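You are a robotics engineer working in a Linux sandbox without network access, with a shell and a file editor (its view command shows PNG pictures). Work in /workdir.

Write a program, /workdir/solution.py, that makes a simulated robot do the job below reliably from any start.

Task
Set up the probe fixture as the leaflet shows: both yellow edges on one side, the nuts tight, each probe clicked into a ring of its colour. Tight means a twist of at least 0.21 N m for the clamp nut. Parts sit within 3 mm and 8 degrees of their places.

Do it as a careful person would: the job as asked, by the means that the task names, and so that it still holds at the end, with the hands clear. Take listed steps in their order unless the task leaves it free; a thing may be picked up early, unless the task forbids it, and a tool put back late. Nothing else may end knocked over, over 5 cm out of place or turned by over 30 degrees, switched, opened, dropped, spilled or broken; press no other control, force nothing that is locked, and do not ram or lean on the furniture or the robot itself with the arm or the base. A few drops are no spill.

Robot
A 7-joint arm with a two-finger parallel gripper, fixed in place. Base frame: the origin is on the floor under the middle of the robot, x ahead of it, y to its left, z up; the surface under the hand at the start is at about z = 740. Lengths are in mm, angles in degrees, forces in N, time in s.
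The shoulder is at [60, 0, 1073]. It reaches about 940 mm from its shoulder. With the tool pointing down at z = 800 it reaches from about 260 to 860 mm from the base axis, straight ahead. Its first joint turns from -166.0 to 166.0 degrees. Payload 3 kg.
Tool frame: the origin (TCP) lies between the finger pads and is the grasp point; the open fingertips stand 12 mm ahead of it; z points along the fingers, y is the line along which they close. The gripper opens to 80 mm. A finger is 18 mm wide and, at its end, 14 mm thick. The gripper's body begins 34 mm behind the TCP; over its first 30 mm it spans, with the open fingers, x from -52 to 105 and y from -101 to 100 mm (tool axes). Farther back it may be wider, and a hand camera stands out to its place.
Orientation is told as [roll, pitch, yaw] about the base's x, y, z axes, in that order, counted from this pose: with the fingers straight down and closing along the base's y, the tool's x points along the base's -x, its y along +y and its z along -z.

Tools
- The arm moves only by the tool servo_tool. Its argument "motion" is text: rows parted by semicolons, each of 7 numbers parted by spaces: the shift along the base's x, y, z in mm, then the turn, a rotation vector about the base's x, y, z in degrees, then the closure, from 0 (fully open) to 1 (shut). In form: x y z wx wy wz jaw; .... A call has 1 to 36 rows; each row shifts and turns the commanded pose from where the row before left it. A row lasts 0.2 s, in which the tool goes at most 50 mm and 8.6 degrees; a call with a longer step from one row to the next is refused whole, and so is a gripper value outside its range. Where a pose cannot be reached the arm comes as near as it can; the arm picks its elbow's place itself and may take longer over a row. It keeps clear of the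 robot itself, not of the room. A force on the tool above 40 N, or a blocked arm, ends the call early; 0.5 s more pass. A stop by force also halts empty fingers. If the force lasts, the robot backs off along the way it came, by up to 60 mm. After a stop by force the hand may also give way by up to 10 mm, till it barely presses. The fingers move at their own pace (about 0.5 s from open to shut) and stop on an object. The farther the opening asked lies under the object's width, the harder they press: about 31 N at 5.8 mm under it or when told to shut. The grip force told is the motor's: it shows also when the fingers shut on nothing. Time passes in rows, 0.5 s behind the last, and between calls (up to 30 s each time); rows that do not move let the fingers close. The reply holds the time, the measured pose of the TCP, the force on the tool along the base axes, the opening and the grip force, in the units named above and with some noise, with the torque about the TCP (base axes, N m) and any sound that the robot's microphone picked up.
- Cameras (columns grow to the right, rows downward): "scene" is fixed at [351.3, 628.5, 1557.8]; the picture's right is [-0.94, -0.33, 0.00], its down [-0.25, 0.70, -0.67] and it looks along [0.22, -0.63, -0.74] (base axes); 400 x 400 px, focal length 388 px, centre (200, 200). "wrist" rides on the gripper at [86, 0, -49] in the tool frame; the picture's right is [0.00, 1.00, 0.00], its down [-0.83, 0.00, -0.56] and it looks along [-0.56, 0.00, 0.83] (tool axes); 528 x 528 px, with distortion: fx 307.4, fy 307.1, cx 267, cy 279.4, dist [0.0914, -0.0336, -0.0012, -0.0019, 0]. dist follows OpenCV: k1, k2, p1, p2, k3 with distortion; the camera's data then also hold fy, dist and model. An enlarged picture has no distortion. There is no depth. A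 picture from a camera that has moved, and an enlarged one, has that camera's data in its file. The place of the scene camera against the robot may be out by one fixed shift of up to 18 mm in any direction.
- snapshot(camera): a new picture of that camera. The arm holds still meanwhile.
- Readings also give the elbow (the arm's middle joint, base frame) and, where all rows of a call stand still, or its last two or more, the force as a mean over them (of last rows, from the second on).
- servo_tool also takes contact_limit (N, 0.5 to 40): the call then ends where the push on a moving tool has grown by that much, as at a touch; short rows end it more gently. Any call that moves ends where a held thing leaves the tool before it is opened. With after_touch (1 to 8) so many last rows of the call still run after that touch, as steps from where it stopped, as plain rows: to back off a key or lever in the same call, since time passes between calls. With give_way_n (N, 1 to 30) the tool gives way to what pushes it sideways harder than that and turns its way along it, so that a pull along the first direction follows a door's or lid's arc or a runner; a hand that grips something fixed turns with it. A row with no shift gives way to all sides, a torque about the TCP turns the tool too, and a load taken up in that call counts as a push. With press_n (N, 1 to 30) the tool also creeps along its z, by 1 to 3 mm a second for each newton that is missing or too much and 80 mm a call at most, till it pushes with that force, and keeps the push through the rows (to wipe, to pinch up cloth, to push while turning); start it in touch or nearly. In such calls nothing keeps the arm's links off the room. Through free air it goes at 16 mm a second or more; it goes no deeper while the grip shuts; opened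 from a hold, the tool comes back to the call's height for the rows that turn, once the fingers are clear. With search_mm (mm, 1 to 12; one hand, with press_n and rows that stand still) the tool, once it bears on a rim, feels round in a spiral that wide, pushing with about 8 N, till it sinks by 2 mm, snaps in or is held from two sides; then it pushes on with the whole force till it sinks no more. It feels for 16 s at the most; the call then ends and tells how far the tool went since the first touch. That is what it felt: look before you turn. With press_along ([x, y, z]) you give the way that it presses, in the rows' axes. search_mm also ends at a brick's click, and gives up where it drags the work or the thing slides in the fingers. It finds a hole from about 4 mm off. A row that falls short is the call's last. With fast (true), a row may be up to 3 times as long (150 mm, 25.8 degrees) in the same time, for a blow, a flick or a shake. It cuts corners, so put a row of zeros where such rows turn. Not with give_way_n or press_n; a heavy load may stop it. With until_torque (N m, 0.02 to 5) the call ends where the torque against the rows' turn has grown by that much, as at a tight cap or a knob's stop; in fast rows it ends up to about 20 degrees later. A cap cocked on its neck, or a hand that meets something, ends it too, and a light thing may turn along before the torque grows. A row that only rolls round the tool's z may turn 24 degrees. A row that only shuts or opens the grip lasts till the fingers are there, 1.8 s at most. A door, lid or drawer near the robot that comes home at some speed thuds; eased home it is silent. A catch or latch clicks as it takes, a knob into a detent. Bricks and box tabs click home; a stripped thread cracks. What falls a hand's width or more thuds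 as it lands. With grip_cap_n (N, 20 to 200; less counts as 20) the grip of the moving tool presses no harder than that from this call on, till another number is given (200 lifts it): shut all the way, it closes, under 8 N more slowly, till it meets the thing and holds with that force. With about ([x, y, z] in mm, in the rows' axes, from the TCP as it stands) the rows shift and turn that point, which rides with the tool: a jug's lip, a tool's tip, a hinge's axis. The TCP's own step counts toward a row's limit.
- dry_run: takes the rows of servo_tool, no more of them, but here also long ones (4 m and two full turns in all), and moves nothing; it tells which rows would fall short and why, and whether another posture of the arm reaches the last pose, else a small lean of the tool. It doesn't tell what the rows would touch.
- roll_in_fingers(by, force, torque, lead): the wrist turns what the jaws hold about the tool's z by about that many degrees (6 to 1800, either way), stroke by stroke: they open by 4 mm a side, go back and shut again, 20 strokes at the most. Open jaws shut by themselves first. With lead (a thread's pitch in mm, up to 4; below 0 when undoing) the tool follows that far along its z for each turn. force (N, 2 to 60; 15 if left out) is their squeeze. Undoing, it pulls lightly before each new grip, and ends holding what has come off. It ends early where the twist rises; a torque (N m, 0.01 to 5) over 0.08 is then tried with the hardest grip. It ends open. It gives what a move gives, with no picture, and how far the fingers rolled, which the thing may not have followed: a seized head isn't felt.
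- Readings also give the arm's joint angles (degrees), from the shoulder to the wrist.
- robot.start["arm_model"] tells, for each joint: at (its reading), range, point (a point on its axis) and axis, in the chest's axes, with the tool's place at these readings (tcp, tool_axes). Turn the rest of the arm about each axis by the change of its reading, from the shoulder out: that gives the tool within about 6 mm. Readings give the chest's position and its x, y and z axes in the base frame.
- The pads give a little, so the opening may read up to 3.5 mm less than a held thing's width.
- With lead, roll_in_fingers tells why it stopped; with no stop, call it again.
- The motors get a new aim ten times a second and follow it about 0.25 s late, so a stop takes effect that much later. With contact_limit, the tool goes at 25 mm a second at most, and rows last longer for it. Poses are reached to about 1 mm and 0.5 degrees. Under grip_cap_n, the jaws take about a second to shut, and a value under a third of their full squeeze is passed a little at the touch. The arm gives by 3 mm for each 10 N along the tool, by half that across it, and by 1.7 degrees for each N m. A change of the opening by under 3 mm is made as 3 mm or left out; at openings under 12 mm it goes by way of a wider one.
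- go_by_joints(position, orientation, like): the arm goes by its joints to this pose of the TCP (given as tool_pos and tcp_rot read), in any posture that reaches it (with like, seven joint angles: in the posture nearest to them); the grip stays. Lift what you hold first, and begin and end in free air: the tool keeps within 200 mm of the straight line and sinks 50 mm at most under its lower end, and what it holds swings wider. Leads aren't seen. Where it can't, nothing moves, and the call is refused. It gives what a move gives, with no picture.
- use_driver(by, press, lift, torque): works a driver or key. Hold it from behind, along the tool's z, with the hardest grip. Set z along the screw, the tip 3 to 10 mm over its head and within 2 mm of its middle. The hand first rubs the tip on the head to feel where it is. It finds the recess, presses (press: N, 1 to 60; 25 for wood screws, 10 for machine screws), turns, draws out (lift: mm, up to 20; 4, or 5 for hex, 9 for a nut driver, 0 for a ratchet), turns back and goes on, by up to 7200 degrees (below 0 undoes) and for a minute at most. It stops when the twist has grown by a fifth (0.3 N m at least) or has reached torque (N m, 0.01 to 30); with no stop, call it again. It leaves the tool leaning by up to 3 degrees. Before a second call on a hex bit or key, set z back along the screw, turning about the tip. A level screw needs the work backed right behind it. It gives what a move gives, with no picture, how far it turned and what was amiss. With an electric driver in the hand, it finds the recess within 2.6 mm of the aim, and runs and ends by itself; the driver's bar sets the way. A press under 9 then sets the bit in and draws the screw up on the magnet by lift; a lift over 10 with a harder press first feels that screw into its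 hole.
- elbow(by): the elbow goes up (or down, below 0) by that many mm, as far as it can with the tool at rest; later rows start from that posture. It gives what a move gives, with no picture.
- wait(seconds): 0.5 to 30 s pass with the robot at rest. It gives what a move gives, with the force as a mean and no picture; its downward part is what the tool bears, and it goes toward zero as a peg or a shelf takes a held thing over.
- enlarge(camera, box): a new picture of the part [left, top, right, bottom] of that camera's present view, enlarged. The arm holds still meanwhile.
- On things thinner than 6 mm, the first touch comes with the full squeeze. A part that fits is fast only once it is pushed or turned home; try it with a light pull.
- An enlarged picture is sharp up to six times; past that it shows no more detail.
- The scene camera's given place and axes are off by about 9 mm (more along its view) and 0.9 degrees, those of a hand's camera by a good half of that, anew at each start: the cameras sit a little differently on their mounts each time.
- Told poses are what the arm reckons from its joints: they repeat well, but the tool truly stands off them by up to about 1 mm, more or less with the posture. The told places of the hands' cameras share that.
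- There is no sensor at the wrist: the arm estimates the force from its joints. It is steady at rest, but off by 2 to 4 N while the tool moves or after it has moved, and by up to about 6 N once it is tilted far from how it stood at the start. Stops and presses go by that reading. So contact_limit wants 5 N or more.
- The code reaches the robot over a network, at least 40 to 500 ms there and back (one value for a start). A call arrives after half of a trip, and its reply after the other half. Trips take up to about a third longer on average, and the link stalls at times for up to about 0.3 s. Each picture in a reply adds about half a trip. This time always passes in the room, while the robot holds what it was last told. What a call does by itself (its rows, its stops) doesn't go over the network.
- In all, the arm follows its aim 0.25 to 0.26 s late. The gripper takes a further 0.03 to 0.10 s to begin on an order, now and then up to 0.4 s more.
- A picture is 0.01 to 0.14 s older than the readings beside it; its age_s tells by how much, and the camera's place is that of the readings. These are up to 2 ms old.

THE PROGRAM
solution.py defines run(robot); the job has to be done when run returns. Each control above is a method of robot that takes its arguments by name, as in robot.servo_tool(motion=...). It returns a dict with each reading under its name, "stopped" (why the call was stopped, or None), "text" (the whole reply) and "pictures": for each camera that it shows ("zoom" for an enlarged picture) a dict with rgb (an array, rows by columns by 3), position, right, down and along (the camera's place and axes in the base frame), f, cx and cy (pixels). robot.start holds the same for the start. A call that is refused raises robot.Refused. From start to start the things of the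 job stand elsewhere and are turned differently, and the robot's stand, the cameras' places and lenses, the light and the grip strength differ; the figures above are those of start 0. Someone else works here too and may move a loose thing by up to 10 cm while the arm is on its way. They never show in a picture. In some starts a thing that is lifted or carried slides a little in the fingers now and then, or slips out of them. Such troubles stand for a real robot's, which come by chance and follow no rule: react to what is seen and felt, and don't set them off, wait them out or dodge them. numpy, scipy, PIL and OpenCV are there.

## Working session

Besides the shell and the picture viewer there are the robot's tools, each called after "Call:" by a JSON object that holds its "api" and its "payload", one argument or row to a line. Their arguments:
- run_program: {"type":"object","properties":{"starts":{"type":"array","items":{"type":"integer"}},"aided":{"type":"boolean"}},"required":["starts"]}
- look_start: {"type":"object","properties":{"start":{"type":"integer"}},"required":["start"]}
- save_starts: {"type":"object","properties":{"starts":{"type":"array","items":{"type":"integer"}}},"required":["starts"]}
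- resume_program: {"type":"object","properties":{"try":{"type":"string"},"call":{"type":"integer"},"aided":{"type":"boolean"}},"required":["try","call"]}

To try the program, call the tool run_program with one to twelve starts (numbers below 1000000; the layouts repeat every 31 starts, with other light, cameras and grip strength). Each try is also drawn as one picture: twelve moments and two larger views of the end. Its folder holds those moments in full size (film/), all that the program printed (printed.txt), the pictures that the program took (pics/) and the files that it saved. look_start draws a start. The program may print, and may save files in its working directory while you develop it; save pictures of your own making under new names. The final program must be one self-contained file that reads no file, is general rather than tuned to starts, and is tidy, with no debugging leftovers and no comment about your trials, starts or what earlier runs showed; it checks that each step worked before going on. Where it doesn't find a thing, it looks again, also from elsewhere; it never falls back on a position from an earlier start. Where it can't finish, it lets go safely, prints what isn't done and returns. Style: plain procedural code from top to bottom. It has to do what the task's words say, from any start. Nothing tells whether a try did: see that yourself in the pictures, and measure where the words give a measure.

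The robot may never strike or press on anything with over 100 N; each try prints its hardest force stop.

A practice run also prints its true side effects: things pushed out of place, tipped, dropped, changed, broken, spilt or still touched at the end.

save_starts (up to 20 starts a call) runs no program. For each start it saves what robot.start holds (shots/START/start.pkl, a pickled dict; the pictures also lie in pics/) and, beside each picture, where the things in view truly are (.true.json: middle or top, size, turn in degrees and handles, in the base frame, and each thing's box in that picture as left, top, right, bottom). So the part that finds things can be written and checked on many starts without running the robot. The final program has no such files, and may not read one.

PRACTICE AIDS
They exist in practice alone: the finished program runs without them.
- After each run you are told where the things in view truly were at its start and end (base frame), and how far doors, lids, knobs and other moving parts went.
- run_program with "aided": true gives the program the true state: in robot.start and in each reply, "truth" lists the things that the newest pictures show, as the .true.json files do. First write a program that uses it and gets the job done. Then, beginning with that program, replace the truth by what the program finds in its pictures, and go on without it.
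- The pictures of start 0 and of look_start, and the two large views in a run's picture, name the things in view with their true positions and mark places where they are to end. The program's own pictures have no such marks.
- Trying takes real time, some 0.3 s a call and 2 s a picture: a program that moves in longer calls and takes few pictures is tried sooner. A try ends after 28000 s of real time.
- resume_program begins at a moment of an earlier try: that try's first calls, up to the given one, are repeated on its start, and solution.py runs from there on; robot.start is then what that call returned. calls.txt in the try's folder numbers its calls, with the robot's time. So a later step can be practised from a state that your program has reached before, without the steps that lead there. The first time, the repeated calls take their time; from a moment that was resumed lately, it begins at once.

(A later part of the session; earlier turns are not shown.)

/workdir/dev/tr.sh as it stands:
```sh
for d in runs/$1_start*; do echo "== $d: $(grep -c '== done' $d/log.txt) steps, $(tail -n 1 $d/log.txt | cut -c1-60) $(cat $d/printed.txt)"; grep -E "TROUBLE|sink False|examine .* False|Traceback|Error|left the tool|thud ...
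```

Call:
{"api": "run_program", "payload": {
  "starts": [342,348,351,352,357,363,371,343,350,365,354,367],
  "aided": true
}}

```text
start 342: the program ran to its end; ended at 2060 s after 836 calls; force stops 0; side effects: none; picture: runs/049_start342/film.png
truly, at the start (base frame, mm): nest jaw middle [607.0, 303.0, 758.0], turned 147.0 degrees; spacer tube middle [696.0, 345.0, 783.0], turned 2.0 degrees; nest jaw middle [510.0, 224.0, 756.0], turned -62.0 degrees; spacer tube middle [514.0, 411.0, 748.0], turned -127.0 degrees; master unit middle [618.0, 103.0, 775.0], turned -94.0 degrees; probe plate middle [755.0, 235.0, 765.0], turned -90.0 degrees; clamp nut middle [793.0, -403.0, 756.0], turned 146.0 degrees; clamp nut middle [736.0, -295.0, 756.0], turned -11.0 degrees; brown probe middle [541.0, -410.0, 754.0], turned 77.0 degrees; black probe middle [606.0, -331.0, 754.0], turned -65.0 degrees; grey probe middle [643.0, -433.0, 754.0], turned 62.0 degrees; brown probe middle [598.0, -434.0, 754.0], turned -4.0 degrees; black probe middle [769.0, -481.0, 754.0], turned 57.0 degrees; grey probe middle [545.0, -338.0, 754.0], turned 12.0 degrees; red probe middle [576.0, -337.0, 754.0], turned -159.0 degrees; blue probe middle [661.0, -487.0, 754.0], turned -54.0 degrees
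truly, at the end (base frame, mm): nest jaw middle [620.0, -27.0, 764.0], turned 90.0 degrees; spacer tube middle [619.0, 12.0, 789.0], turned -37.0 degrees; nest jaw middle [620.0, -122.0, 764.0], turned -90.0 degrees; spacer tube middle [620.0, -160.0, 789.0], turned -128.0 degrees; master unit middle [620.0, -74.0, 783.0], turned 90.0 degrees; probe plate middle [620.0, -75.0, 829.0], turned -90.0 degrees; clamp nut middle [619.0, 11.0, 842.0], turned -51.0 degrees; clamp nut middle [620.0, -161.0, 842.0], turned 36.0 degrees; brown probe middle [602.0, -108.0, 837.0], turned -149.0 degrees; black probe middle [620.0, -108.0, 837.0], turned -167.0 degrees; grey probe middle [638.0, -42.0, 837.0], turned -1.0 degrees; brown probe middle [602.0, -42.0, 837.0], turned -135.0 degrees; black probe middle [620.0, -42.0, 837.0], turned -120.0 degrees; grey probe middle [638.0, -108.0, 837.0], turned -16.0 degrees; red probe middle [606.0, -75.0, 837.0], turned -15.0 degrees; blue probe middle [634.0, -75.0, 837.0], turned 15.0 degrees

start 348: the program ran to its end; ended at 1781 s after 760 calls; force stops 0; side effects: none; picture: runs/049_start348/film.png
truly, at the start (base frame, mm): nest jaw middle [534.0, 334.0, 758.0], turned 74.0 degrees; spacer tube middle [639.0, 451.0, 748.0], turned -4.0 degrees; nest jaw middle [504.0, 242.0, 755.0], turned 30.0 degrees; spacer tube middle [693.0, 204.0, 783.0], turned 175.0 degrees; master unit middle [615.0, 213.0, 777.0], turned -2.0 degrees; probe plate middle [755.0, 285.0, 765.0], turned -90.0 degrees; clamp nut middle [693.0, -272.0, 756.0], turned -80.0 degrees; clamp nut middle [783.0, -353.0, 756.0], turned -82.0 degrees; brown probe middle [610.0, -413.0, 754.0], turned 51.0 degrees; black probe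 middle [481.0, -198.0, 746.0], turned 12.0 degrees; grey probe middle [604.0, -301.0, 754.0], turned -10.0 degrees; brown probe middle [650.0, -430.0, 754.0], turned 109.0 degrees; black probe middle [593.0, -449.0, 754.0], turned 61.0 degrees; grey probe middle [570.0, -346.0, 754.0], turned 73.0 degrees; red probe middle [541.0, -365.0, 754.0], turned 98.0 degrees; blue probe middle [607.0, -363.0, 754.0], turned -30.0 degrees
truly, at the end (base frame, mm): nest jaw middle [619.0, -73.0, 764.0], turned -90.0 degrees; spacer tube middle [620.0, -111.0, 789.0], turned 157.0 degrees; nest jaw middle [620.0, 23.0, 764.0], turned 90.0 degrees; spacer tube middle [620.0, 61.0, 789.0], turned -141.0 degrees; master unit middle [620.0, -24.0, 783.0], turned -90.0 degrees; probe plate middle [619.0, -25.0, 829.0], turned -90.0 degrees; clamp nut middle [619.0, -111.0, 842.0], turned -109.0 degrees; clamp nut middle [620.0, 61.0, 842.0], turned -37.0 degrees; brown probe middle [602.0, 8.0, 837.0], turned -120.0 degrees; black probe middle [619.0, -58.0, 838.0], turned -150.0 degrees; grey probe middle [637.0, -58.0, 837.0], turned -44.0 degrees; brown probe middle [601.0, -58.0, 837.0], turned -137.0 degrees; black probe middle [620.0, 8.0, 837.0], turned -135.0 degrees; grey probe middle [638.0, 8.0, 837.0], turned -30.0 degrees; red probe middle [605.0, -25.0, 837.0], turned -15.0 degrees; blue probe middle [633.0, -25.0, 837.0], turned -15.0 degrees

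start 351: the program ran to its end; ended at 1614 s after 701 calls; force stops 0; side effects: none; picture: runs/049_start351/film.png
truly, at the start (base frame, mm): nest jaw middle [197.0, 581.0, 755.0], turned -151.0 degrees; spacer tube middle [395.0, 638.0, 783.0], turned 64.0 degrees; nest jaw middle [273.0, 621.0, 758.0], turned -42.0 degrees; spacer tube middle [229.0, 744.0, 775.0], turned 64.0 degrees; master unit middle [402.0, 540.0, 774.0], turned 48.0 degrees; probe plate middle [403.0, 735.0, 765.0], turned -45.0 degrees; clamp nut middle [695.0, 249.0, 756.0], turned 145.0 degrees; clamp nut middle [841.0, 206.0, 756.0], turned -9.0 degrees; brown probe middle [765.0, 126.0, 754.0], turned 122.0 degrees; black probe middle [553.0, 228.0, 746.0], turned 145.0 degrees; grey probe middle [785.0, 230.0, 754.0], turned 28.0 degrees; brown probe middle [754.0, 210.0, 754.0], turned -6.0 degrees; black probe middle [774.0, 370.0, 754.0], turned 0.0 degrees; grey probe middle [725.0, 220.0, 754.0], turned -135.0 degrees; red probe middle [814.0, 170.0, 754.0], turned 93.0 degrees; blue probe middle [757.0, 76.0, 754.0], turned 37.0 degrees
truly, at the end (base frame, mm): nest jaw middle [560.0, 387.0, 764.0], turned -45.0 degrees; spacer tube middle [466.0, 481.0, 789.0], turned 79.0 degrees; nest jaw middle [493.0, 454.0, 764.0], turned 135.0 degrees; spacer tube middle [587.0, 359.0, 789.0], turned 51.0 degrees; master unit middle [526.0, 420.0, 783.0], turned 135.0 degrees; probe plate middle [526.0, 421.0, 829.0], turned -45.0 degrees; clamp nut middle [587.0, 359.0, 842.0], turned 146.0 degrees; clamp nut middle [466.0, 481.0, 842.0], turned 40.0 degrees; brown probe middle [537.0, 385.0, 837.0], turned -75.0 degrees; black probe middle [550.0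, 397.0, 837.0], turned -150.0 degrees; grey probe middle [516.0, 457.0, 837.0], turned -29.0 degrees; brown probe middle [490.0, 432.0, 837.0], turned -105.0 degrees; black probe middle [503.0, 444.0, 837.0], turned -104.0 degrees; grey probe middle [562.0, 410.0, 837.0], turned 0.0 degrees; red probe middle [516.0, 411.0, 837.0], turned -120.0 degrees; blue probe middle [536.0, 431.0, 837.0], turned -15.0 degrees

start 352: the program ran to its end; ended at 1802 s after 788 calls; force stops 0; side effects: none; picture: runs/049_start352/film.png
truly, at the start (base frame, mm): nest jaw middle [532.0, 417.0, 758.0], turned 83.0 degrees; spacer tube middle [686.0, 419.0, 783.0], turned -35.0 degrees; nest jaw middle [507.0, 322.0, 756.0], turned -169.0 degrees; spacer tube middle [750.0, 464.0, 775.0], turned -149.0 degrees; master unit middle [615.0, 263.0, 777.0], turned -2.0 degrees; probe plate middle [755.0, 335.0, 765.0], turned -90.0 degrees; clamp nut middle [779.0, -392.0, 756.0], turned 179.0 degrees; clamp nut middle [776.0, -289.0, 756.0], turned -122.0 degrees; brown probe middle [670.0, -310.0, 754.0], turned -67.0 degrees; black probe middle [529.0, -169.0, 754.0], turned 143.0 degrees; grey probe middle [680.0, -251.0, 754.0], turned 38.0 degrees; brown probe middle [623.0, -277.0, 754.0], turned -72.0 degrees; black probe middle [728.0, -259.0, 754.0], turned 7.0 degrees; grey probe middle [578.0, -284.0, 754.0], turned 48.0 degrees; red probe middle [551.0, -331.0, 754.0], turned 8.0 degrees; blue probe middle [578.0, -235.0, 754.0], turned -69.0 degrees
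truly, at the end (base frame, mm): nest jaw middle [620.0, -23.0, 764.0], turned -90.0 degrees; spacer tube middle [620.0, 111.0, 789.0], turned -94.0 degrees; nest jaw middle [620.0, 73.0, 764.0], turned 90.0 degrees; spacer tube middle [620.0, -61.0, 789.0], turned -77.0 degrees; master unit middle [620.0, 25.0, 783.0], turned 90.0 degrees; probe plate middle [620.0, 25.0, 829.0], turned -90.0 degrees; clamp nut middle [619.0, 111.0, 842.0], turned 98.0 degrees; clamp nut middle [620.0, -61.0, 842.0], turned -118.0 degrees; brown probe middle [602.0, -8.0, 837.0], turned 124.0 degrees; black probe middle [620.0, 58.0, 837.0], turned -134.0 degrees; grey probe middle [638.0, 58.0, 837.0], turned -29.0 degrees; brown probe middle [602.0, 58.0, 837.0], turned -135.0 degrees; black probe middle [620.0, -8.0, 837.0], turned -165.0 degrees; grey probe middle [638.0, -8.0, 837.0], turned -15.0 degrees; red probe middle [606.0, 25.0, 837.0], turned 15.0 degrees; blue probe middle [634.0, 25.0, 837.0], turned -49.0 degrees

start 357: the program ran to its end; ended at 1938 s after 804 calls; force stops 1, the hardest at 40 N; side effects: none; picture: runs/049_start357/film.png
truly, at the start (base frame, mm): nest jaw middle [473.0, 235.0, 750.0], turned 18.0 degrees; spacer tube middle [667.0, 262.0, 783.0], turned -77.0 degrees; nest jaw middle [593.0, 258.0, 758.0], turned 0.0 degrees; spacer tube middle [569.0, 349.0, 783.0], turned 13.0 degrees; master unit middle [617.0, 160.0, 777.0], turned -2.0 degrees; probe plate middle [757.0, 233.0, 765.0], turned -90.0 degrees; clamp nut middle [678.0, -452.0, 756.0], turned 57.0 degrees; clamp nut middle [774.0, -450.0, 756.0], turned -144.0 degrees; brown probe middle [583.0, -457.0, 754.0], turned 61.0 degrees; black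 probe middle [562.0, -211.0, 746.0], turned 96.0 degrees; grey probe middle [673.0, -368.0, 754.0], turned 5.0 degrees; brown probe middle [646.0, -337.0, 754.0], turned 31.0 degrees; black probe middle [682.0, -539.0, 746.0], turned 93.0 degrees; grey probe middle [608.0, -421.0, 754.0], turned -21.0 degrees; red probe middle [543.0, -475.0, 754.0], turned -38.0 degrees; blue probe middle [544.0, -403.0, 754.0], turned 102.0 degrees
truly, at the end (base frame, mm): nest jaw middle [620.0, -28.0, 764.0], turned 90.0 degrees; spacer tube middle [619.0, 11.0, 789.0], turned 44.0 degrees; nest jaw middle [620.0, -123.0, 764.0], turned -90.0 degrees; spacer tube middle [620.0, -161.0, 789.0], turned -16.0 degrees; master unit middle [620.0, -76.0, 783.0], turned -90.0 degrees; probe plate middle [620.0, -76.0, 829.0], turned -90.0 degrees; clamp nut middle [619.0, 11.0, 842.0], turned -143.0 degrees; clamp nut middle [620.0, -161.0, 842.0], turned -112.0 degrees; brown probe middle [602.0, -43.0, 837.0], turned -168.0 degrees; black probe middle [620.0, -109.0, 837.0], turned 123.0 degrees; grey probe middle [638.0, -108.0, 837.0], turned -44.0 degrees; brown probe middle [602.0, -109.0, 837.0], turned -149.0 degrees; black probe middle [620.0, -43.0, 837.0], turned -14.0 degrees; grey probe middle [638.0, -42.0, 837.0], turned 0.0 degrees; red probe middle [606.0, -76.0, 837.0], turned 15.0 degrees; blue probe middle [634.0, -76.0, 837.0], turned 15.0 degrees

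start 363: the program ran to its end; ended at 1677 s after 787 calls; force stops 0; side effects: none; picture: runs/049_start363/film.png
truly, at the start (base frame, mm): nest jaw middle [111.0, 774.0, 758.0], turned -41.0 degrees; spacer tube middle [269.0, 793.0, 783.0], turned -124.0 degrees; nest jaw middle [137.0, 687.0, 758.0], turned 4.0 degrees; spacer tube middle [251.0, 737.0, 783.0], turned 36.0 degrees; master unit middle [301.0, 703.0, 777.0], turned 49.0 degrees; probe plate middle [311.0, 837.0, 765.0], turned -51.0 degrees; clamp nut middle [753.0, 462.0, 749.0], turned -32.0 degrees; clamp nut middle [786.0, 315.0, 756.0], turned -166.0 degrees; brown probe middle [633.0, 212.0, 754.0], turned 50.0 degrees; black probe middle [470.0, 338.0, 746.0], turned 128.0 degrees; grey probe middle [704.0, 234.0, 754.0], turned 91.0 degrees; brown probe middle [648.0, 230.0, 754.0], turned 106.0 degrees; black probe middle [721.0, 437.0, 754.0], turned 62.0 degrees; grey probe middle [622.0, 299.0, 754.0], turned 96.0 degrees; red probe middle [701.0, 290.0, 754.0], turned 13.0 degrees; blue probe middle [561.0, 281.0, 754.0], turned 32.0 degrees
truly, at the end (base frame, mm): nest jaw middle [387.0, 561.0, 764.0], turned 135.0 degrees; spacer tube middle [359.0, 588.0, 789.0], turned -155.0 degrees; nest jaw middle [454.0, 493.0, 764.0], turned -45.0 degrees; spacer tube middle [481.0, 466.0, 789.0], turned -85.0 degrees; master unit middle [420.0, 527.0, 783.0], turned 135.0 degrees; probe plate middle [420.0, 527.0, 829.0], turned -45.0 degrees; clamp nut middle [481.0, 466.0, 842.0], turned -171.0 degrees; clamp nut middle [359.0, 588.0, 842.0], turned -158.0 degrees; brown probe middle [384.0, 538.0, 837.0], turned -104.0 degrees; black probe middle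 [397.0, 550.0, 837.0], turned 166.0 degrees; grey probe middle [409.0, 563.0, 837.0], turned 0.0 degrees; brown probe middle [431.0, 491.0, 837.0], turned -119.0 degrees; black probe middle [443.0, 504.0, 837.0], turned -121.0 degrees; grey probe middle [456.0, 517.0, 837.0], turned -14.0 degrees; red probe middle [410.0, 517.0, 837.0], turned -150.0 degrees; blue probe middle [430.0, 537.0, 837.0], turned 15.0 degrees

start 371: the program ran to its end; ended at 1591 s after 704 calls; force stops 0; side effects: none; picture: runs/049_start371/film.png
truly, at the start (base frame, mm): nest jaw middle [481.0, 236.0, 750.0], turned 169.0 degrees; spacer tube middle [658.0, 234.0, 783.0], turned -160.0 degrees; nest jaw middle [500.0, 143.0, 755.0], turned 161.0 degrees; spacer tube middle [648.0, 175.0, 783.0], turned -119.0 degrees; master unit middle [625.0, 103.0, 777.0], turned -12.0 degrees; probe plate middle [755.0, 185.0, 765.0], turned -90.0 degrees; clamp nut middle [741.0, -532.0, 756.0], turned -161.0 degrees; clamp nut middle [683.0, -348.0, 756.0], turned 77.0 degrees; brown probe middle [643.0, -476.0, 754.0], turned 97.0 degrees; black probe middle [508.0, -292.0, 746.0], turned -145.0 degrees; grey probe middle [592.0, -421.0, 754.0], turned 1.0 degrees; brown probe middle [554.0, -527.0, 754.0], turned -35.0 degrees; black probe middle [484.0, -564.0, 746.0], turned -98.0 degrees; grey probe middle [639.0, -421.0, 754.0], turned 76.0 degrees; red probe middle [542.0, -493.0, 754.0], turned 106.0 degrees; blue probe middle [604.0, -513.0, 754.0], turned 119.0 degrees
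truly, at the end (base frame, mm): nest jaw middle [619.0, -173.0, 764.0], turned -90.0 degrees; spacer tube middle [619.0, -40.0, 789.0], turned -26.0 degrees; nest jaw middle [619.0, -78.0, 764.0], turned 90.0 degrees; spacer tube middle [618.0, -212.0, 789.0], turned 84.0 degrees; master unit middle [619.0, -126.0, 783.0], turned 90.0 degrees; probe plate middle [618.0, -126.0, 829.0], turned -90.0 degrees; clamp nut middle [618.0, -212.0, 842.0], turned -73.0 degrees; clamp nut middle [619.0, -40.0, 842.0], turned 158.0 degrees; brown probe middle [600.0, -159.0, 837.0], turned -145.0 degrees; black probe middle [618.0, -93.0, 837.0], turned -129.0 degrees; grey probe middle [636.0, -93.0, 837.0], turned -150.0 degrees; brown probe middle [600.0, -93.0, 837.0], turned -149.0 degrees; black probe middle [618.0, -159.0, 837.0], turned -90.0 degrees; grey probe middle [636.0, -159.0, 837.0], turned -45.0 degrees; red probe middle [604.0, -126.0, 837.0], turned -15.0 degrees; blue probe middle [632.0, -126.0, 837.0], turned -14.0 degrees

start 343: the program ran to its end; ended at 1689 s after 662 calls; force stops 0; side effects: none; picture: runs/049_start343/film.png
truly, at the start (base frame, mm): nest jaw middle [531.0, 438.0, 758.0], turned 120.0 degrees; spacer tube middle [810.0, 369.0, 775.0], turned -169.0 degrees; nest jaw middle [481.0, 350.0, 750.0], turned 135.0 degrees; spacer tube middle [694.0, 429.0, 783.0], turned -24.0 degrees; master unit middle [620.0, 344.0, 777.0], turned 171.0 degrees; probe plate middle [755.0, 385.0, 765.0], turned -90.0 degrees; clamp nut middle [762.0, -211.0, 756.0], turned 23.0 degrees; clamp nut middle [776.0, -333.0, 756.0], turned -178.0 degrees; brown probe middle [545.0, -209.0, 754.0], turned -23.0 degrees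; black probe middle [580.0, -126.0, 754.0], turned -67.0 degrees; grey probe middle [660.0, -274.0, 754.0], turned -55.0 degrees; brown probe middle [594.0, -271.0, 754.0], turned 39.0 degrees; black probe middle [754.0, -277.0, 754.0], turned 64.0 degrees; grey probe middle [602.0, -226.0, 754.0], turned 77.0 degrees; red probe middle [553.0, -246.0, 754.0], turned -20.0 degrees; blue probe middle [544.0, -325.0, 754.0], turned -47.0 degrees
truly, at the end (base frame, mm): nest jaw middle [619.0, 28.0, 764.0], turned -90.0 degrees; nest jaw middle [619.0, 123.0, 764.0], turned 90.0 degrees; spacer tube middle [618.0, 161.0, 789.0], turned 51.0 degrees; master unit middle [619.0, 75.0, 783.0], turned -90.0 degrees; probe plate middle [619.0, 75.0, 829.0], turned -90.0 degrees; clamp nut middle [619.0, -11.0, 842.0], turned 109.0 degrees; clamp nut middle [618.0, 161.0, 842.0], turned 165.0 degrees; brown probe middle [601.0, 42.0, 837.0], turned -150.0 degrees; black probe middle [619.0, 42.0, 837.0], turned -135.0 degrees; grey probe middle [637.0, 108.0, 837.0], turned 14.0 degrees; brown probe middle [601.0, 108.0, 837.0], turned -150.0 degrees; black probe middle [619.0, 108.0, 837.0], turned -120.0 degrees; grey probe middle [637.0, 42.0, 837.0], turned -30.0 degrees; red probe middle [605.0, 75.0, 837.0], turned -16.0 degrees; blue probe middle [633.0, 75.0, 837.0], turned -15.0 degrees; fixture base middle [618.0, 75.0, 794.0], turned -90.0 degrees

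start 350: the program ran to its end; ended at 1765 s after 777 calls; force stops 0; side effects: none; picture: runs/049_start350/film.png
truly, at the start (base frame, mm): nest jaw middle [705.0, -119.0, 758.0], turned -138.0 degrees; spacer tube middle [839.0, -183.0, 775.0], turned 31.0 degrees; nest jaw middle [603.0, -120.0, 757.0], turned 24.0 degrees; spacer tube middle [874.0, -271.0, 775.0], turned 127.0 degrees; master unit middle [654.0, -237.0, 777.0], turned -139.0 degrees; probe plate middle [771.0, -297.0, 765.0], turned -135.0 degrees; clamp nut middle [295.0, -827.0, 756.0], turned 145.0 degrees; clamp nut middle [333.0, -673.0, 756.0], turned -62.0 degrees; brown probe middle [206.0, -671.0, 754.0], turned 144.0 degrees; black probe middle [267.0, -494.0, 749.0], turned 53.0 degrees; grey probe middle [215.0, -632.0, 754.0], turned -87.0 degrees; brown probe middle [172.0, -710.0, 754.0], turned -16.0 degrees; black probe middle [360.0, -720.0, 754.0], turned -35.0 degrees; grey probe middle [245.0, -604.0, 754.0], turned 11.0 degrees; red probe middle [222.0, -712.0, 754.0], turned 72.0 degrees; blue probe middle [152.0, -616.0, 754.0], turned -64.0 degrees
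truly, at the end (base frame, mm): nest jaw middle [489.0, -387.0, 764.0], turned 45.0 degrees; spacer tube middle [517.0, -360.0, 789.0], turned -36.0 degrees; nest jaw middle [422.0, -455.0, 764.0], turned -135.0 degrees; spacer tube middle [395.0, -481.0, 789.0], turned -127.0 degrees; master unit middle [456.0, -421.0, 783.0], turned -135.0 degrees; probe plate middle [456.0, -421.0, 829.0], turned -135.0 degrees; clamp nut middle [516.0, -360.0, 842.0], turned -158.0 degrees; clamp nut middle [395.0, -481.0, 842.0], turned -2.0 degrees; brown probe middle [467.0, -385.0, 837.0], turned 150.0 degrees; black probe middle [432.0, -444.0, 837.0], turned 145.0 degrees; grey probe middle [492.0, -410.0, 837.0], turned -69.0 degrees; brown probe middle [420.0, -431.0, 837.0], turned 150.0 degrees; black probe middle [479.0, -398.0, 837.0], turned 180.0 degrees; grey probe middle [445.0, -457.0, 837.0], turned -56.0 degrees; red probe middle [446.0, -411.0, 837.0], turned -31.0 degrees; blue probe middle [466.0, -431.0, 837.0], turned -59.0 degrees

start 365: the program ran to its end; ended at 1836 s after 777 calls; force stops 0; side effects: none; picture: runs/049_start365/film.png
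truly, at the start (base frame, mm): nest jaw middle [570.0, 279.0, 758.0], turned 92.0 degrees; spacer tube middle [650.0, 390.0, 783.0], turned -31.0 degrees; nest jaw middle [472.0, 370.0, 750.0], turned 43.0 degrees; spacer tube middle [654.0, 276.0, 783.0], turned -165.0 degrees; master unit middle [615.0, 213.0, 777.0], turned -2.0 degrees; probe plate middle [755.0, 285.0, 765.0], turned -90.0 degrees; clamp nut middle [794.0, -415.0, 756.0], turned 127.0 degrees; clamp nut middle [786.0, -217.0, 756.0], turned -30.0 degrees; brown probe middle [606.0, -396.0, 754.0], turned -35.0 degrees; black probe middle [535.0, -248.0, 754.0], turned 107.0 degrees; grey probe middle [562.0, -406.0, 754.0], turned 92.0 degrees; brown probe middle [604.0, -427.0, 754.0], turned 64.0 degrees; black probe middle [665.0, -437.0, 754.0], turned -16.0 degrees; grey probe middle [638.0, -387.0, 754.0], turned -38.0 degrees; red probe middle [668.0, -367.0, 754.0], turned 71.0 degrees; blue probe middle [640.0, -333.0, 754.0], turned 92.0 degrees
truly, at the end (base frame, mm): nest jaw middle [619.0, 23.0, 764.0], turned 90.0 degrees; spacer tube middle [620.0, 62.0, 789.0], turned -23.0 degrees; nest jaw middle [619.0, -72.0, 764.0], turned -90.0 degrees; spacer tube middle [619.0, -111.0, 789.0], turned -171.0 degrees; master unit middle [619.0, -24.0, 783.0], turned 90.0 degrees; probe plate middle [619.0, -24.0, 829.0], turned -90.0 degrees; clamp nut middle [619.0, 61.0, 842.0], turned -53.0 degrees; clamp nut middle [619.0, -111.0, 842.0], turned -24.0 degrees; brown probe middle [601.0, 9.0, 837.0], turned -155.0 degrees; black probe middle [619.0, -57.0, 837.0], turned -136.0 degrees; grey probe middle [637.0, 9.0, 837.0], turned -45.0 degrees; brown probe middle [601.0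, -57.0, 837.0], turned -88.0 degrees; black probe middle [619.0, 9.0, 837.0], turned -150.0 degrees; grey probe middle [637.0, -57.0, 837.0], turned -45.0 degrees; red probe middle [605.0, -24.0, 837.0], turned -16.0 degrees; blue probe middle [633.0, -24.0, 837.0], turned 15.0 degrees

start 354: the program ran to its end; ended at 1619 s after 768 calls; force stops 1, the hardest at 40 N; side effects: none; picture: runs/049_start354/film.png
truly, at the start (base frame, mm): nest jaw middle [534.0, 486.0, 758.0], turned 106.0 degrees; spacer tube middle [701.0, 460.0, 783.0], turned -145.0 degrees; nest jaw middle [492.0, 402.0, 754.0], turned 157.0 degrees; spacer tube middle [670.0, 550.0, 783.0], turned -67.0 degrees; master unit middle [658.0, 331.0, 777.0], turned -21.0 degrees; probe plate middle [755.0, 435.0, 765.0], turned -90.0 degrees; clamp nut middle [822.0, -227.0, 753.0], turned -78.0 degrees; clamp nut middle [716.0, -57.0, 752.0], turned -130.0 degrees; brown probe middle [675.0, -286.0, 754.0], turned 70.0 degrees; black probe middle [603.0, -62.0, 754.0], turned 21.0 degrees; grey probe middle [656.0, -241.0, 754.0], turned -31.0 degrees; brown probe middle [543.0, -220.0, 754.0], turned 5.0 degrees; black probe middle [797.0, -175.0, 754.0], turned 72.0 degrees; grey probe middle [557.0, -153.0, 754.0], turned -34.0 degrees; red probe middle [596.0, -218.0, 754.0], turned -45.0 degrees; blue probe middle [591.0, -252.0, 754.0], turned 49.0 degrees
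truly, at the end (base frame, mm): nest jaw middle [620.0, 173.0, 764.0], turned 90.0 degrees; spacer tube middle [620.0, 211.0, 789.0], turned 124.0 degrees; nest jaw middle [620.0, 77.0, 764.0], turned -90.0 degrees; spacer tube middle [619.0, 39.0, 789.0], turned -80.0 degrees; master unit middle [620.0, 125.0, 783.0], turned 90.0 degrees; probe plate middle [620.0, 125.0, 829.0], turned -90.0 degrees; clamp nut middle [619.0, 39.0, 842.0], turned 144.0 degrees; clamp nut middle [620.0, 211.0, 842.0], turned 83.0 degrees; brown probe middle [602.0, 158.0, 837.0], turned -122.0 degrees; black probe middle [620.0, 158.0, 837.0], turned -149.0 degrees; grey probe middle [638.0, 158.0, 837.0], turned -74.0 degrees; brown probe middle [602.0, 92.0, 837.0], turned -124.0 degrees; black probe middle [620.0, 92.0, 837.0], turned -135.0 degrees; grey probe middle [638.0, 92.0, 837.0], turned -30.0 degrees; red probe middle [606.0, 125.0, 837.0], turned -15.0 degrees; blue probe middle [634.0, 125.0, 837.0], turned 14.0 degrees

start 367: the program ran to its end; ended at 1878 s after 783 calls; force stops 0; side effects: none; picture: runs/049_start367/film.png
truly, at the start (base frame, mm): nest jaw middle [211.0, 555.0, 754.0], turned 4.0 degrees; spacer tube middle [222.0, 784.0, 748.0], turned -136.0 degrees; nest jaw middle [306.0, 613.0, 758.0], turned -49.0 degrees; spacer tube middle [145.0, 600.0, 748.0], turned -45.0 degrees; master unit middle [388.0, 588.0, 777.0], turned 28.0 degrees; probe plate middle [403.0, 735.0, 765.0], turned -45.0 degrees; clamp nut middle [774.0, 265.0, 756.0], turned -11.0 degrees; clamp nut middle [827.0, 359.0, 756.0], turned -149.0 degrees; brown probe middle [807.0, 214.0, 754.0], turned 59.0 degrees; black probe middle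 [615.0, 199.0, 754.0], turned 67.0 degrees; grey probe middle [836.0, 160.0, 754.0], turned 150.0 degrees; brown probe middle [711.0, 170.0, 754.0], turned 114.0 degrees; black probe middle [846.0, 201.0, 754.0], turned 100.0 degrees; grey probe middle [762.0, 159.0, 754.0], turned 123.0 degrees; red probe middle [794.0, 137.0, 754.0], turned 55.0 degrees; blue probe middle [722.0, 136.0, 754.0], turned 58.0 degrees
truly, at the end (base frame, mm): nest jaw middle [559.0, 387.0, 764.0], turned -46.0 degrees; spacer tube middle [586.0, 359.0, 789.0], turned 67.0 degrees; nest jaw middle [493.0, 455.0, 764.0], turned 135.0 degrees; spacer tube middle [465.0, 482.0, 789.0], turned -68.0 degrees; master unit middle [526.0, 422.0, 783.0], turned 135.0 degrees; probe plate middle [526.0, 421.0, 829.0], turned -45.0 degrees; clamp nut middle [466.0, 482.0, 842.0], turned -67.0 degrees; clamp nut middle [586.0, 359.0, 842.0], turned -110.0 degrees; brown probe middle [490.0, 432.0, 837.0], turned -107.0 degrees; black probe middle [550.0, 397.0, 837.0], turned -90.0 degrees; grey probe middle [516.0, 457.0, 837.0], turned -60.0 degrees; brown probe middle [537.0, 385.0, 837.0], turned -90.0 degrees; black probe middle [503.0, 444.0, 837.0], turned -105.0 degrees; grey probe middle [562.0, 410.0, 837.0], turned 1.0 degrees; red probe middle [516.0, 411.0, 837.0], turned -149.0 degrees; blue probe middle [536.0, 431.0, 837.0], turned -44.0 degrees
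```

```bash
cd /workdir; bash dev/tr.sh 049; grep -h "roll_in" runs/049_*/log.txt | sed -E "s/roll_in_fingers \{[^}]*\}//; s/F \[[^]]*\]//; s/mean force: \[[^]]*\] \|//; s/it turns too hard, or the strokes slip, at about/!/" | cut -c1-140
```

```text
== runs/049_start342: 17 steps, [836] memory 561 
[196] examine tube None False 0.61 [33.8 53.8 23.1]
[205] TROUBLE in fetch the hand cannot get at the tube
[215] examine tube None False 0.81 [-35.4  41.6  21.5]
[224] examine tube None False 0.7 [-104.3   46.    21.8]
[233] examine tube None False 0.81 [-53.2  53.1  21.4]
[242] TROUBLE in fetch the hand cannot get at the tube
[258] examine tube None False 0.4 [-99.8  62.   24.1]
[563] examine probe grey False 0.66 [343.9 -92.3  16.4]
[810]  sink False left 8.4 off [0.23 0.11]
== runs/049_start343: 17 steps, [662] memory 561 
== runs/049_start348: 17 steps, [760] memory 561 
[225]  sink False left 4.0 off [0.14 0.92]
[359] TROUBLE in pick the fingers met something beside the probe
== runs/049_start350: 17 steps, [777] memory 561 
[38]    servo_tool {} z 899.4 F [1.0, 0.8, 1.9] w 0.0 stopped in row 4: the held thing left the tool
[38] TROUBLE in travel the arm did not get to its pose
[252]    servo_tool {} z 892.6 F [1.8, -0.1, 0.6] w 0.0 stopped in row 3: the held thing left the tool
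[252] TROUBLE in travel the arm did not get to its pose
[522]    servo_tool {} z 858.6 F [-0.9, -0.5, 0.0] w 0.0 heard: thud | stopped in row 19: the held thing left the tool
[522] TROUBLE in travel the arm did not get to its pose
== runs/049_start351: 17 steps, [701] memory 561 
== runs/049_start352: 17 steps, [788] memory 561 
[579] TROUBLE in pick the probe is no longer where it was
[589] examine probe brown False 0.83 [326.5  70.4  14.4]
[607]    servo_tool {} z 879.1 F [0.3, 1.4, 1.3] w 0.0 heard: thud | stopped in row 12: the held thing left the tool
[607] TROUBLE in travel the arm did not get to its pose
[689]    servo_tool {'contact_limit': 8} z 765.5 F [-0.9, 0.7, 1.0] w 0.0 stopped in row 6: the held thing left the tool
== runs/049_start354: 17 steps, [768] memory 561 
[150]    servo_tool {} z 844.1 F [-0.3, -0.4, -1.5] w 0.0 stopped in row 3: the held thing left the tool
[150] TROUBLE in pick the fingers did not keep the tube
== runs/049_start357: 17 steps, [804] memory 561 
[51]    servo_tool {} z 786.6 F [-1.5, -0.6, 0.8] w 23.4 stopped in row 3: the held thing left the tool
[51] TROUBLE in pick the fingers did not keep the jaw
[574]  sink False left 8.6 off [ 0.   -0.17]
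[762]  sink False left 8.7 off [0.37 0.15]
[769]  sink False left 9.2 off [ 0.11 -0.38]
[772]  sink False left 9.3 off [-0.39 -0.28]
[778]  sink False left 9.2 off [-0.04 -0.18]
[784]  sink False left 8.9 off [0.06 0.12]
== runs/049_start363: 17 steps, [787] memory 561 
[286] TROUBLE in pick the fingers did not keep the nut
[287]    servo_tool {} z 790.0 F [1.0, 0.1, -0.9] w 0.0 stopped in row 1: the held thing left the tool
[471] TROUBLE in fetch the hand cannot get at the probe
== runs/049_start365: 17 steps, [777] memory 561 
[37]    servo_tool {} z 880.1 F [-0.4, 0.1, 0.2] w 0.0 stopped in row 4: the held thing left the tool
[37] TROUBLE in travel the arm did not get to its pose
[97]    servo_tool {} z 899.4 F [-0.3, -0.7, 0.7] w 10.4 stopped in row 4: the held thing left the tool
[97] TROUBLE in travel the arm did not get to its pose
[273]    servo_tool {} z 861.5 F [0.4, 0.0, 1.8] w 0.0 stopped in row 4: the held thing left the tool
[273] TROUBLE in travel the arm did not get to its pose
[331]  sink False left 6.6 off [0.46 0.88]
[410] TROUBLE in fetch the hand cannot get at the probe
== runs/049_start367: 17 steps, [783] memory 561 
[149] examine tube None False 0.51 [95.8 51.7 25. ]
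[190]  sink False left 92.7 off [ 0.2  -0.14]
[198]  sink False left 94.0 off [0.08 0.6 ]
[204]  sink False left 93.8 off [-0.12  0.2 ]
[210]  sink False left 93.7 off [-0.17 -0.6 ]
[213]  sink False left 93.7 off [ 0.23 -0.5 ]
[219]  sink False left 93.7 off [-0.52  0.7 ]
== runs/049_start371: 17 steps, [704] memory 561 
[371]     z 849.7  w 42.8  fingers rolled: 900.0 | strokes: 6
[373]     z 847.3  w 42.8  fingers rolled: 900.0 | strokes: 7
[375]     z 849.4  w 40.0  fingers rolled: 449.0 | strokes: 7 | stopped: ! 0.66 N m
[379]     z 851.1  w 40.3  fingers rolled: 105.0 | strokes: 4 | stopped: ! 0.61 N m
[413]     z 847.6  w 40.7  fingers rolled: 900.0 | strokes: 6
[417]     z 849.1  w 40.7  fingers rolled: 900.0 | strokes: 6
[419]     z 849.5  w 40.7  fingers rolled: 434.0 | strokes: 6 | stopped: ! 0.66 N m
[422]     z 852.1  w 40.0  fingers rolled: 9.0 | strokes: 3 | stopped: ! 0.58 N m
[229]     z 849.5  w 43.7  fingers rolled: 900.0 | strokes: 6
[231]     z 850.2  w 42.6  fingers rolled: 900.0 | strokes: 6
[235]     z 851.3  w 43.5  fingers rolled: 421.0 | strokes: 7 | stopped: ! 0.61 N m
[237]     z 852.6  w 40.3  fingers rolled: 22.0 | strokes: 4 | stopped: ! 0.88 N m
[270]     z 848.9  w 40.7  fingers rolled: 900.0 | strokes: 6
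[274]     z 848.6  w 40.7  fingers rolled: 900.0 | strokes: 6
[277]     z 849.5  w 40.5  fingers rolled: 408.0 | strokes: 6 | stopped: ! 0.79 N m
[279]     z 851.2  w 40.3  fingers rolled: 21.0 | strokes: 4 | stopped: ! 0.84 N m
[293]     z 850.0  w 40.5  fingers rolled: 900.0 | strokes: 7
[295]     z 849.1  w 40.8  fingers rolled: 900.0 | strokes: 7
[299]     z 851.5  w 40.5  fingers rolled: 432.0 | strokes: 7 | stopped: ! 0.76 N m
[300]     z 851.8  w 40.5  fingers rolled: 15.0 | strokes: 4 | stopped: ! 0.90 N m
[332]     z 849.1  w 42.2  fingers rolled: 900.0 | strokes: 6
[334]     z 848.4  w 41.8  fingers rolled: 900.0 | strokes: 6
[336]     z 850.0  w 40.5  fingers rolled: 452.0 | strokes: 7 | stopped: ! 0.56 N m
[340]     z 851.7  w 40.5  fingers rolled: 21.0 | strokes: 4 | stopped: ! 0.76 N m
[296]     z 848.6  w 43.1  fingers rolled: 900.0 | strokes: 6
[298]     z 848.8  w 41.8  fingers rolled: 900.0 | strokes: 7
[302]     z 850.8  w 40.4  fingers rolled: 444.0 | strokes: 7 | stopped: ! 0.74 N m
[306]     z 851.3  w 40.4  fingers rolled: 15.0 | strokes: 4 | stopped: ! 0.85 N m
[345]     z 848.9  w 42.7  fingers rolled: 900.0 | strokes: 6
[349]     z 848.4  w 42.6  fingers rolled: 900.0 | strokes: 6
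[353]     z 851.5  w 43.4  fingers rolled: 451.0 | strokes: 7 | stopped: ! 0.63 N m
[354]     z 851.7  w 40.4  fingers rolled: 22.0 | strokes: 4 | stopped: ! 0.83 N m
[268]     z 849.0  w 42.5  fingers rolled: 900.0 | strokes: 6
[270]     z 848.6  w 42.8  fingers rolled: 900.0 | strokes: 6
[273]     z 851.5  w 41.4  fingers rolled: 385.0 | strokes: 5 | stopped: ! 0.49 N m
[275]     z 852.6  w 40.0  fingers rolled: 8.0 | strokes: 3 | stopped: ! 0.56 N m
[308]     z 849.7  w 40.7  fingers rolled: 900.0 | strokes: 6
[310]     z 847.6  w 40.7  fingers rolled: 900.0 | strokes: 6
[312]     z 850.1  w 40.3  fingers rolled: 435.0 | strokes: 6 | stopped: ! 0.61 N m
[314]     z 851.3  w 40.7  fingers rolled: 162.0 | strokes: 5 | stopped: ! 0.74 N m
[257]     z 848.6  w 40.7  fingers rolled: 900.0 | strokes: 6
[260]     z 848.7  w 40.7  fingers rolled: 900.0 | strokes: 7
[262]     z 852.4  w 40.2  fingers rolled: 432.0 | strokes: 7 | stopped: ! 0.70 N m
[266]     z 851.8  w 40.2  fingers rolled: 15.0 | strokes: 4 | stopped: ! 0.90 N m
[303]     z 850.0  w 43.7  fingers rolled: 900.0 | strokes: 6
[307]     z 850.9  w 43.5  fingers rolled: 900.0 | strokes: 6
[309]     z 851.4  w 43.2  fingers rolled: 464.0 | strokes: 7 | stopped: ! 0.62 N m
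[313]     z 851.8  w 40.2  fingers rolled: 22.0 | strokes: 4 | stopped: ! 0.80 N m
[271]     z 849.6  w 43.4  fingers rolled: 900.0 | strokes: 6
[275]     z 850.5  w 42.7  fingers rolled: 900.0 | strokes: 6
[278]     z 849.5  w 40.6  fingers rolled: 426.0 | strokes: 5 | stopped: ! 0.50 N m
[282]     z 851.3  w 40.6  fingers rolled: 8.0 | strokes: 3 | stopped: ! 0.66 N m
[365]     z 848.8  w 43.4  fingers rolled: 900.0 | strokes: 6
[367]     z 849.1  w 42.7  fingers rolled: 900.0 | strokes: 6
[371]     z 851.1  w 40.6  fingers rolled: 472.0 | strokes: 6 | stopped: ! 0.54 N m
[374]     z 851.5  w 40.6  fingers rolled: 8.0 | strokes: 3 | stopped: ! 0.74 N m
[315]     z 848.4  w 42.7  fingers rolled: 900.0 | strokes: 6
[319]     z 848.5  w 42.3  fingers rolled: 900.0 | strokes: 6
[321]     z 849.9  w 42.3  fingers rolled: 410.0 | strokes: 6 | stopped: ! 0.69 N m
[323]     z 851.6  w 40.2  fingers rolled: 21.0 | strokes: 4 | stopped: ! 0.84 N m
[381]     z 847.8  w 42.0  fingers rolled: 900.0 | strokes: 6
[384]     z 849.4  w 41.6  fingers rolled: 900.0 | strokes: 7
[387]     z 850.9  w 41.3  fingers rolled: 401.0 | strokes: 7 | stopped: ! 0.65 N m
[388]     z 850.9  w 40.2  fingers rolled: 16.0 | strokes: 4 | stopped: ! 0.61 N m
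[258]     z 849.9  w 40.6  fingers rolled: 900.0 | strokes: 6
[260]     z 850.3  w 40.6  fingers rolled: 900.0 | strokes: 6
[262]     z 851.9  w 40.6  fingers rolled: 435.0 | strokes: 6 | stopped: ! 0.42 N m
[266]     z 852.7  w 40.6  fingers rolled: 64.0 | strokes: 4 | stopped: ! 0.57 N m
[353]     z 848.7  w 43.1  fingers rolled: 900.0 | strokes: 6
[356]     z 849.7  w 42.8  fingers rolled: 900.0 | strokes: 6
[358]     z 850.8  w 40.6  fingers rolled: 447.0 | strokes: 6 | stopped: ! 0.48 N m
[361]     z 851.9  w 40.0  fingers rolled: 8.0 | strokes: 3 | stopped: ! 0.56 N m
[347]     z 850.4  w 43.2  fingers rolled: 900.0 | strokes: 6
[351]     z 849.2  w 42.6  fingers rolled: 900.0 | strokes: 6
[354]     z 852.2  w 40.3  fingers rolled: 417.0 | strokes: 6 | stopped: ! 0.69 N m
[355]     z 852.2  w 40.0  fingers rolled: 80.0 | strokes: 4 | stopped: ! 0.83 N m
[391]     z 849.3  w 42.6  fingers rolled: 900.0 | strokes: 6
[393]     z 849.2  w 42.6  fingers rolled: 900.0 | strokes: 6
[395]     z 850.1  w 40.6  fingers rolled: 465.0 | strokes: 7 | stopped: ! 0.73 N m
[399]     z 852.4  w 40.3  fingers rolled: 61.0 | strokes: 4 | stopped: ! 0.82 N m
[288]     z 850.9  w 40.6  fingers rolled: 900.0 | strokes: 6
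[290]     z 850.3  w 40.6  fingers rolled: 900.0 | strokes: 6
[292]     z 851.4  w 40.5  fingers rolled: 720.0 | strokes: 10 | stopped: ! 0.62 N m
[295]     z 852.5  w 40.5  fingers rolled: 51.0 | strokes: 4 | stopped: ! 0.55 N m
[356]     z 851.4  w 42.3  fingers rolled: 900.0 | strokes: 6
[358]     z 848.8  w 42.3  fingers rolled: 900.0 | strokes: 6
[362]     z 851.8  w 42.4  fingers rolled: 519.0 | strokes: 6 | stopped: ! 0.47 N m
[366]     z 852.2  w 40.6  fingers rolled: 8.0 | strokes: 3 | stopped: ! 0.51 N m
[237]     z 849.4  w 42.3  fingers rolled: 900.0 | strokes: 6
[240]     z 848.0  w 42.7  fingers rolled: 900.0 | strokes: 6
[242]     z 849.3  w 40.5  fingers rolled: 462.0 | strokes: 7 | stopped: ! 0.82 N m
[246]     z 851.9  w 40.5  fingers rolled: 15.0 | strokes: 4 | stopped: ! 0.84 N m
[297]     z 848.6  w 42.5  fingers rolled: 900.0 | strokes: 6
[299]     z 847.4  w 43.2  fingers rolled: 900.0 | strokes: 6
[301]     z 853.1  w 42.3  fingers rolled: 545.0 | strokes: 7 | stopped: ! 0.81 N m
[304]     z 852.4  w 40.5  fingers rolled: 15.0 | strokes: 4 | stopped: ! 1.05 N m
```

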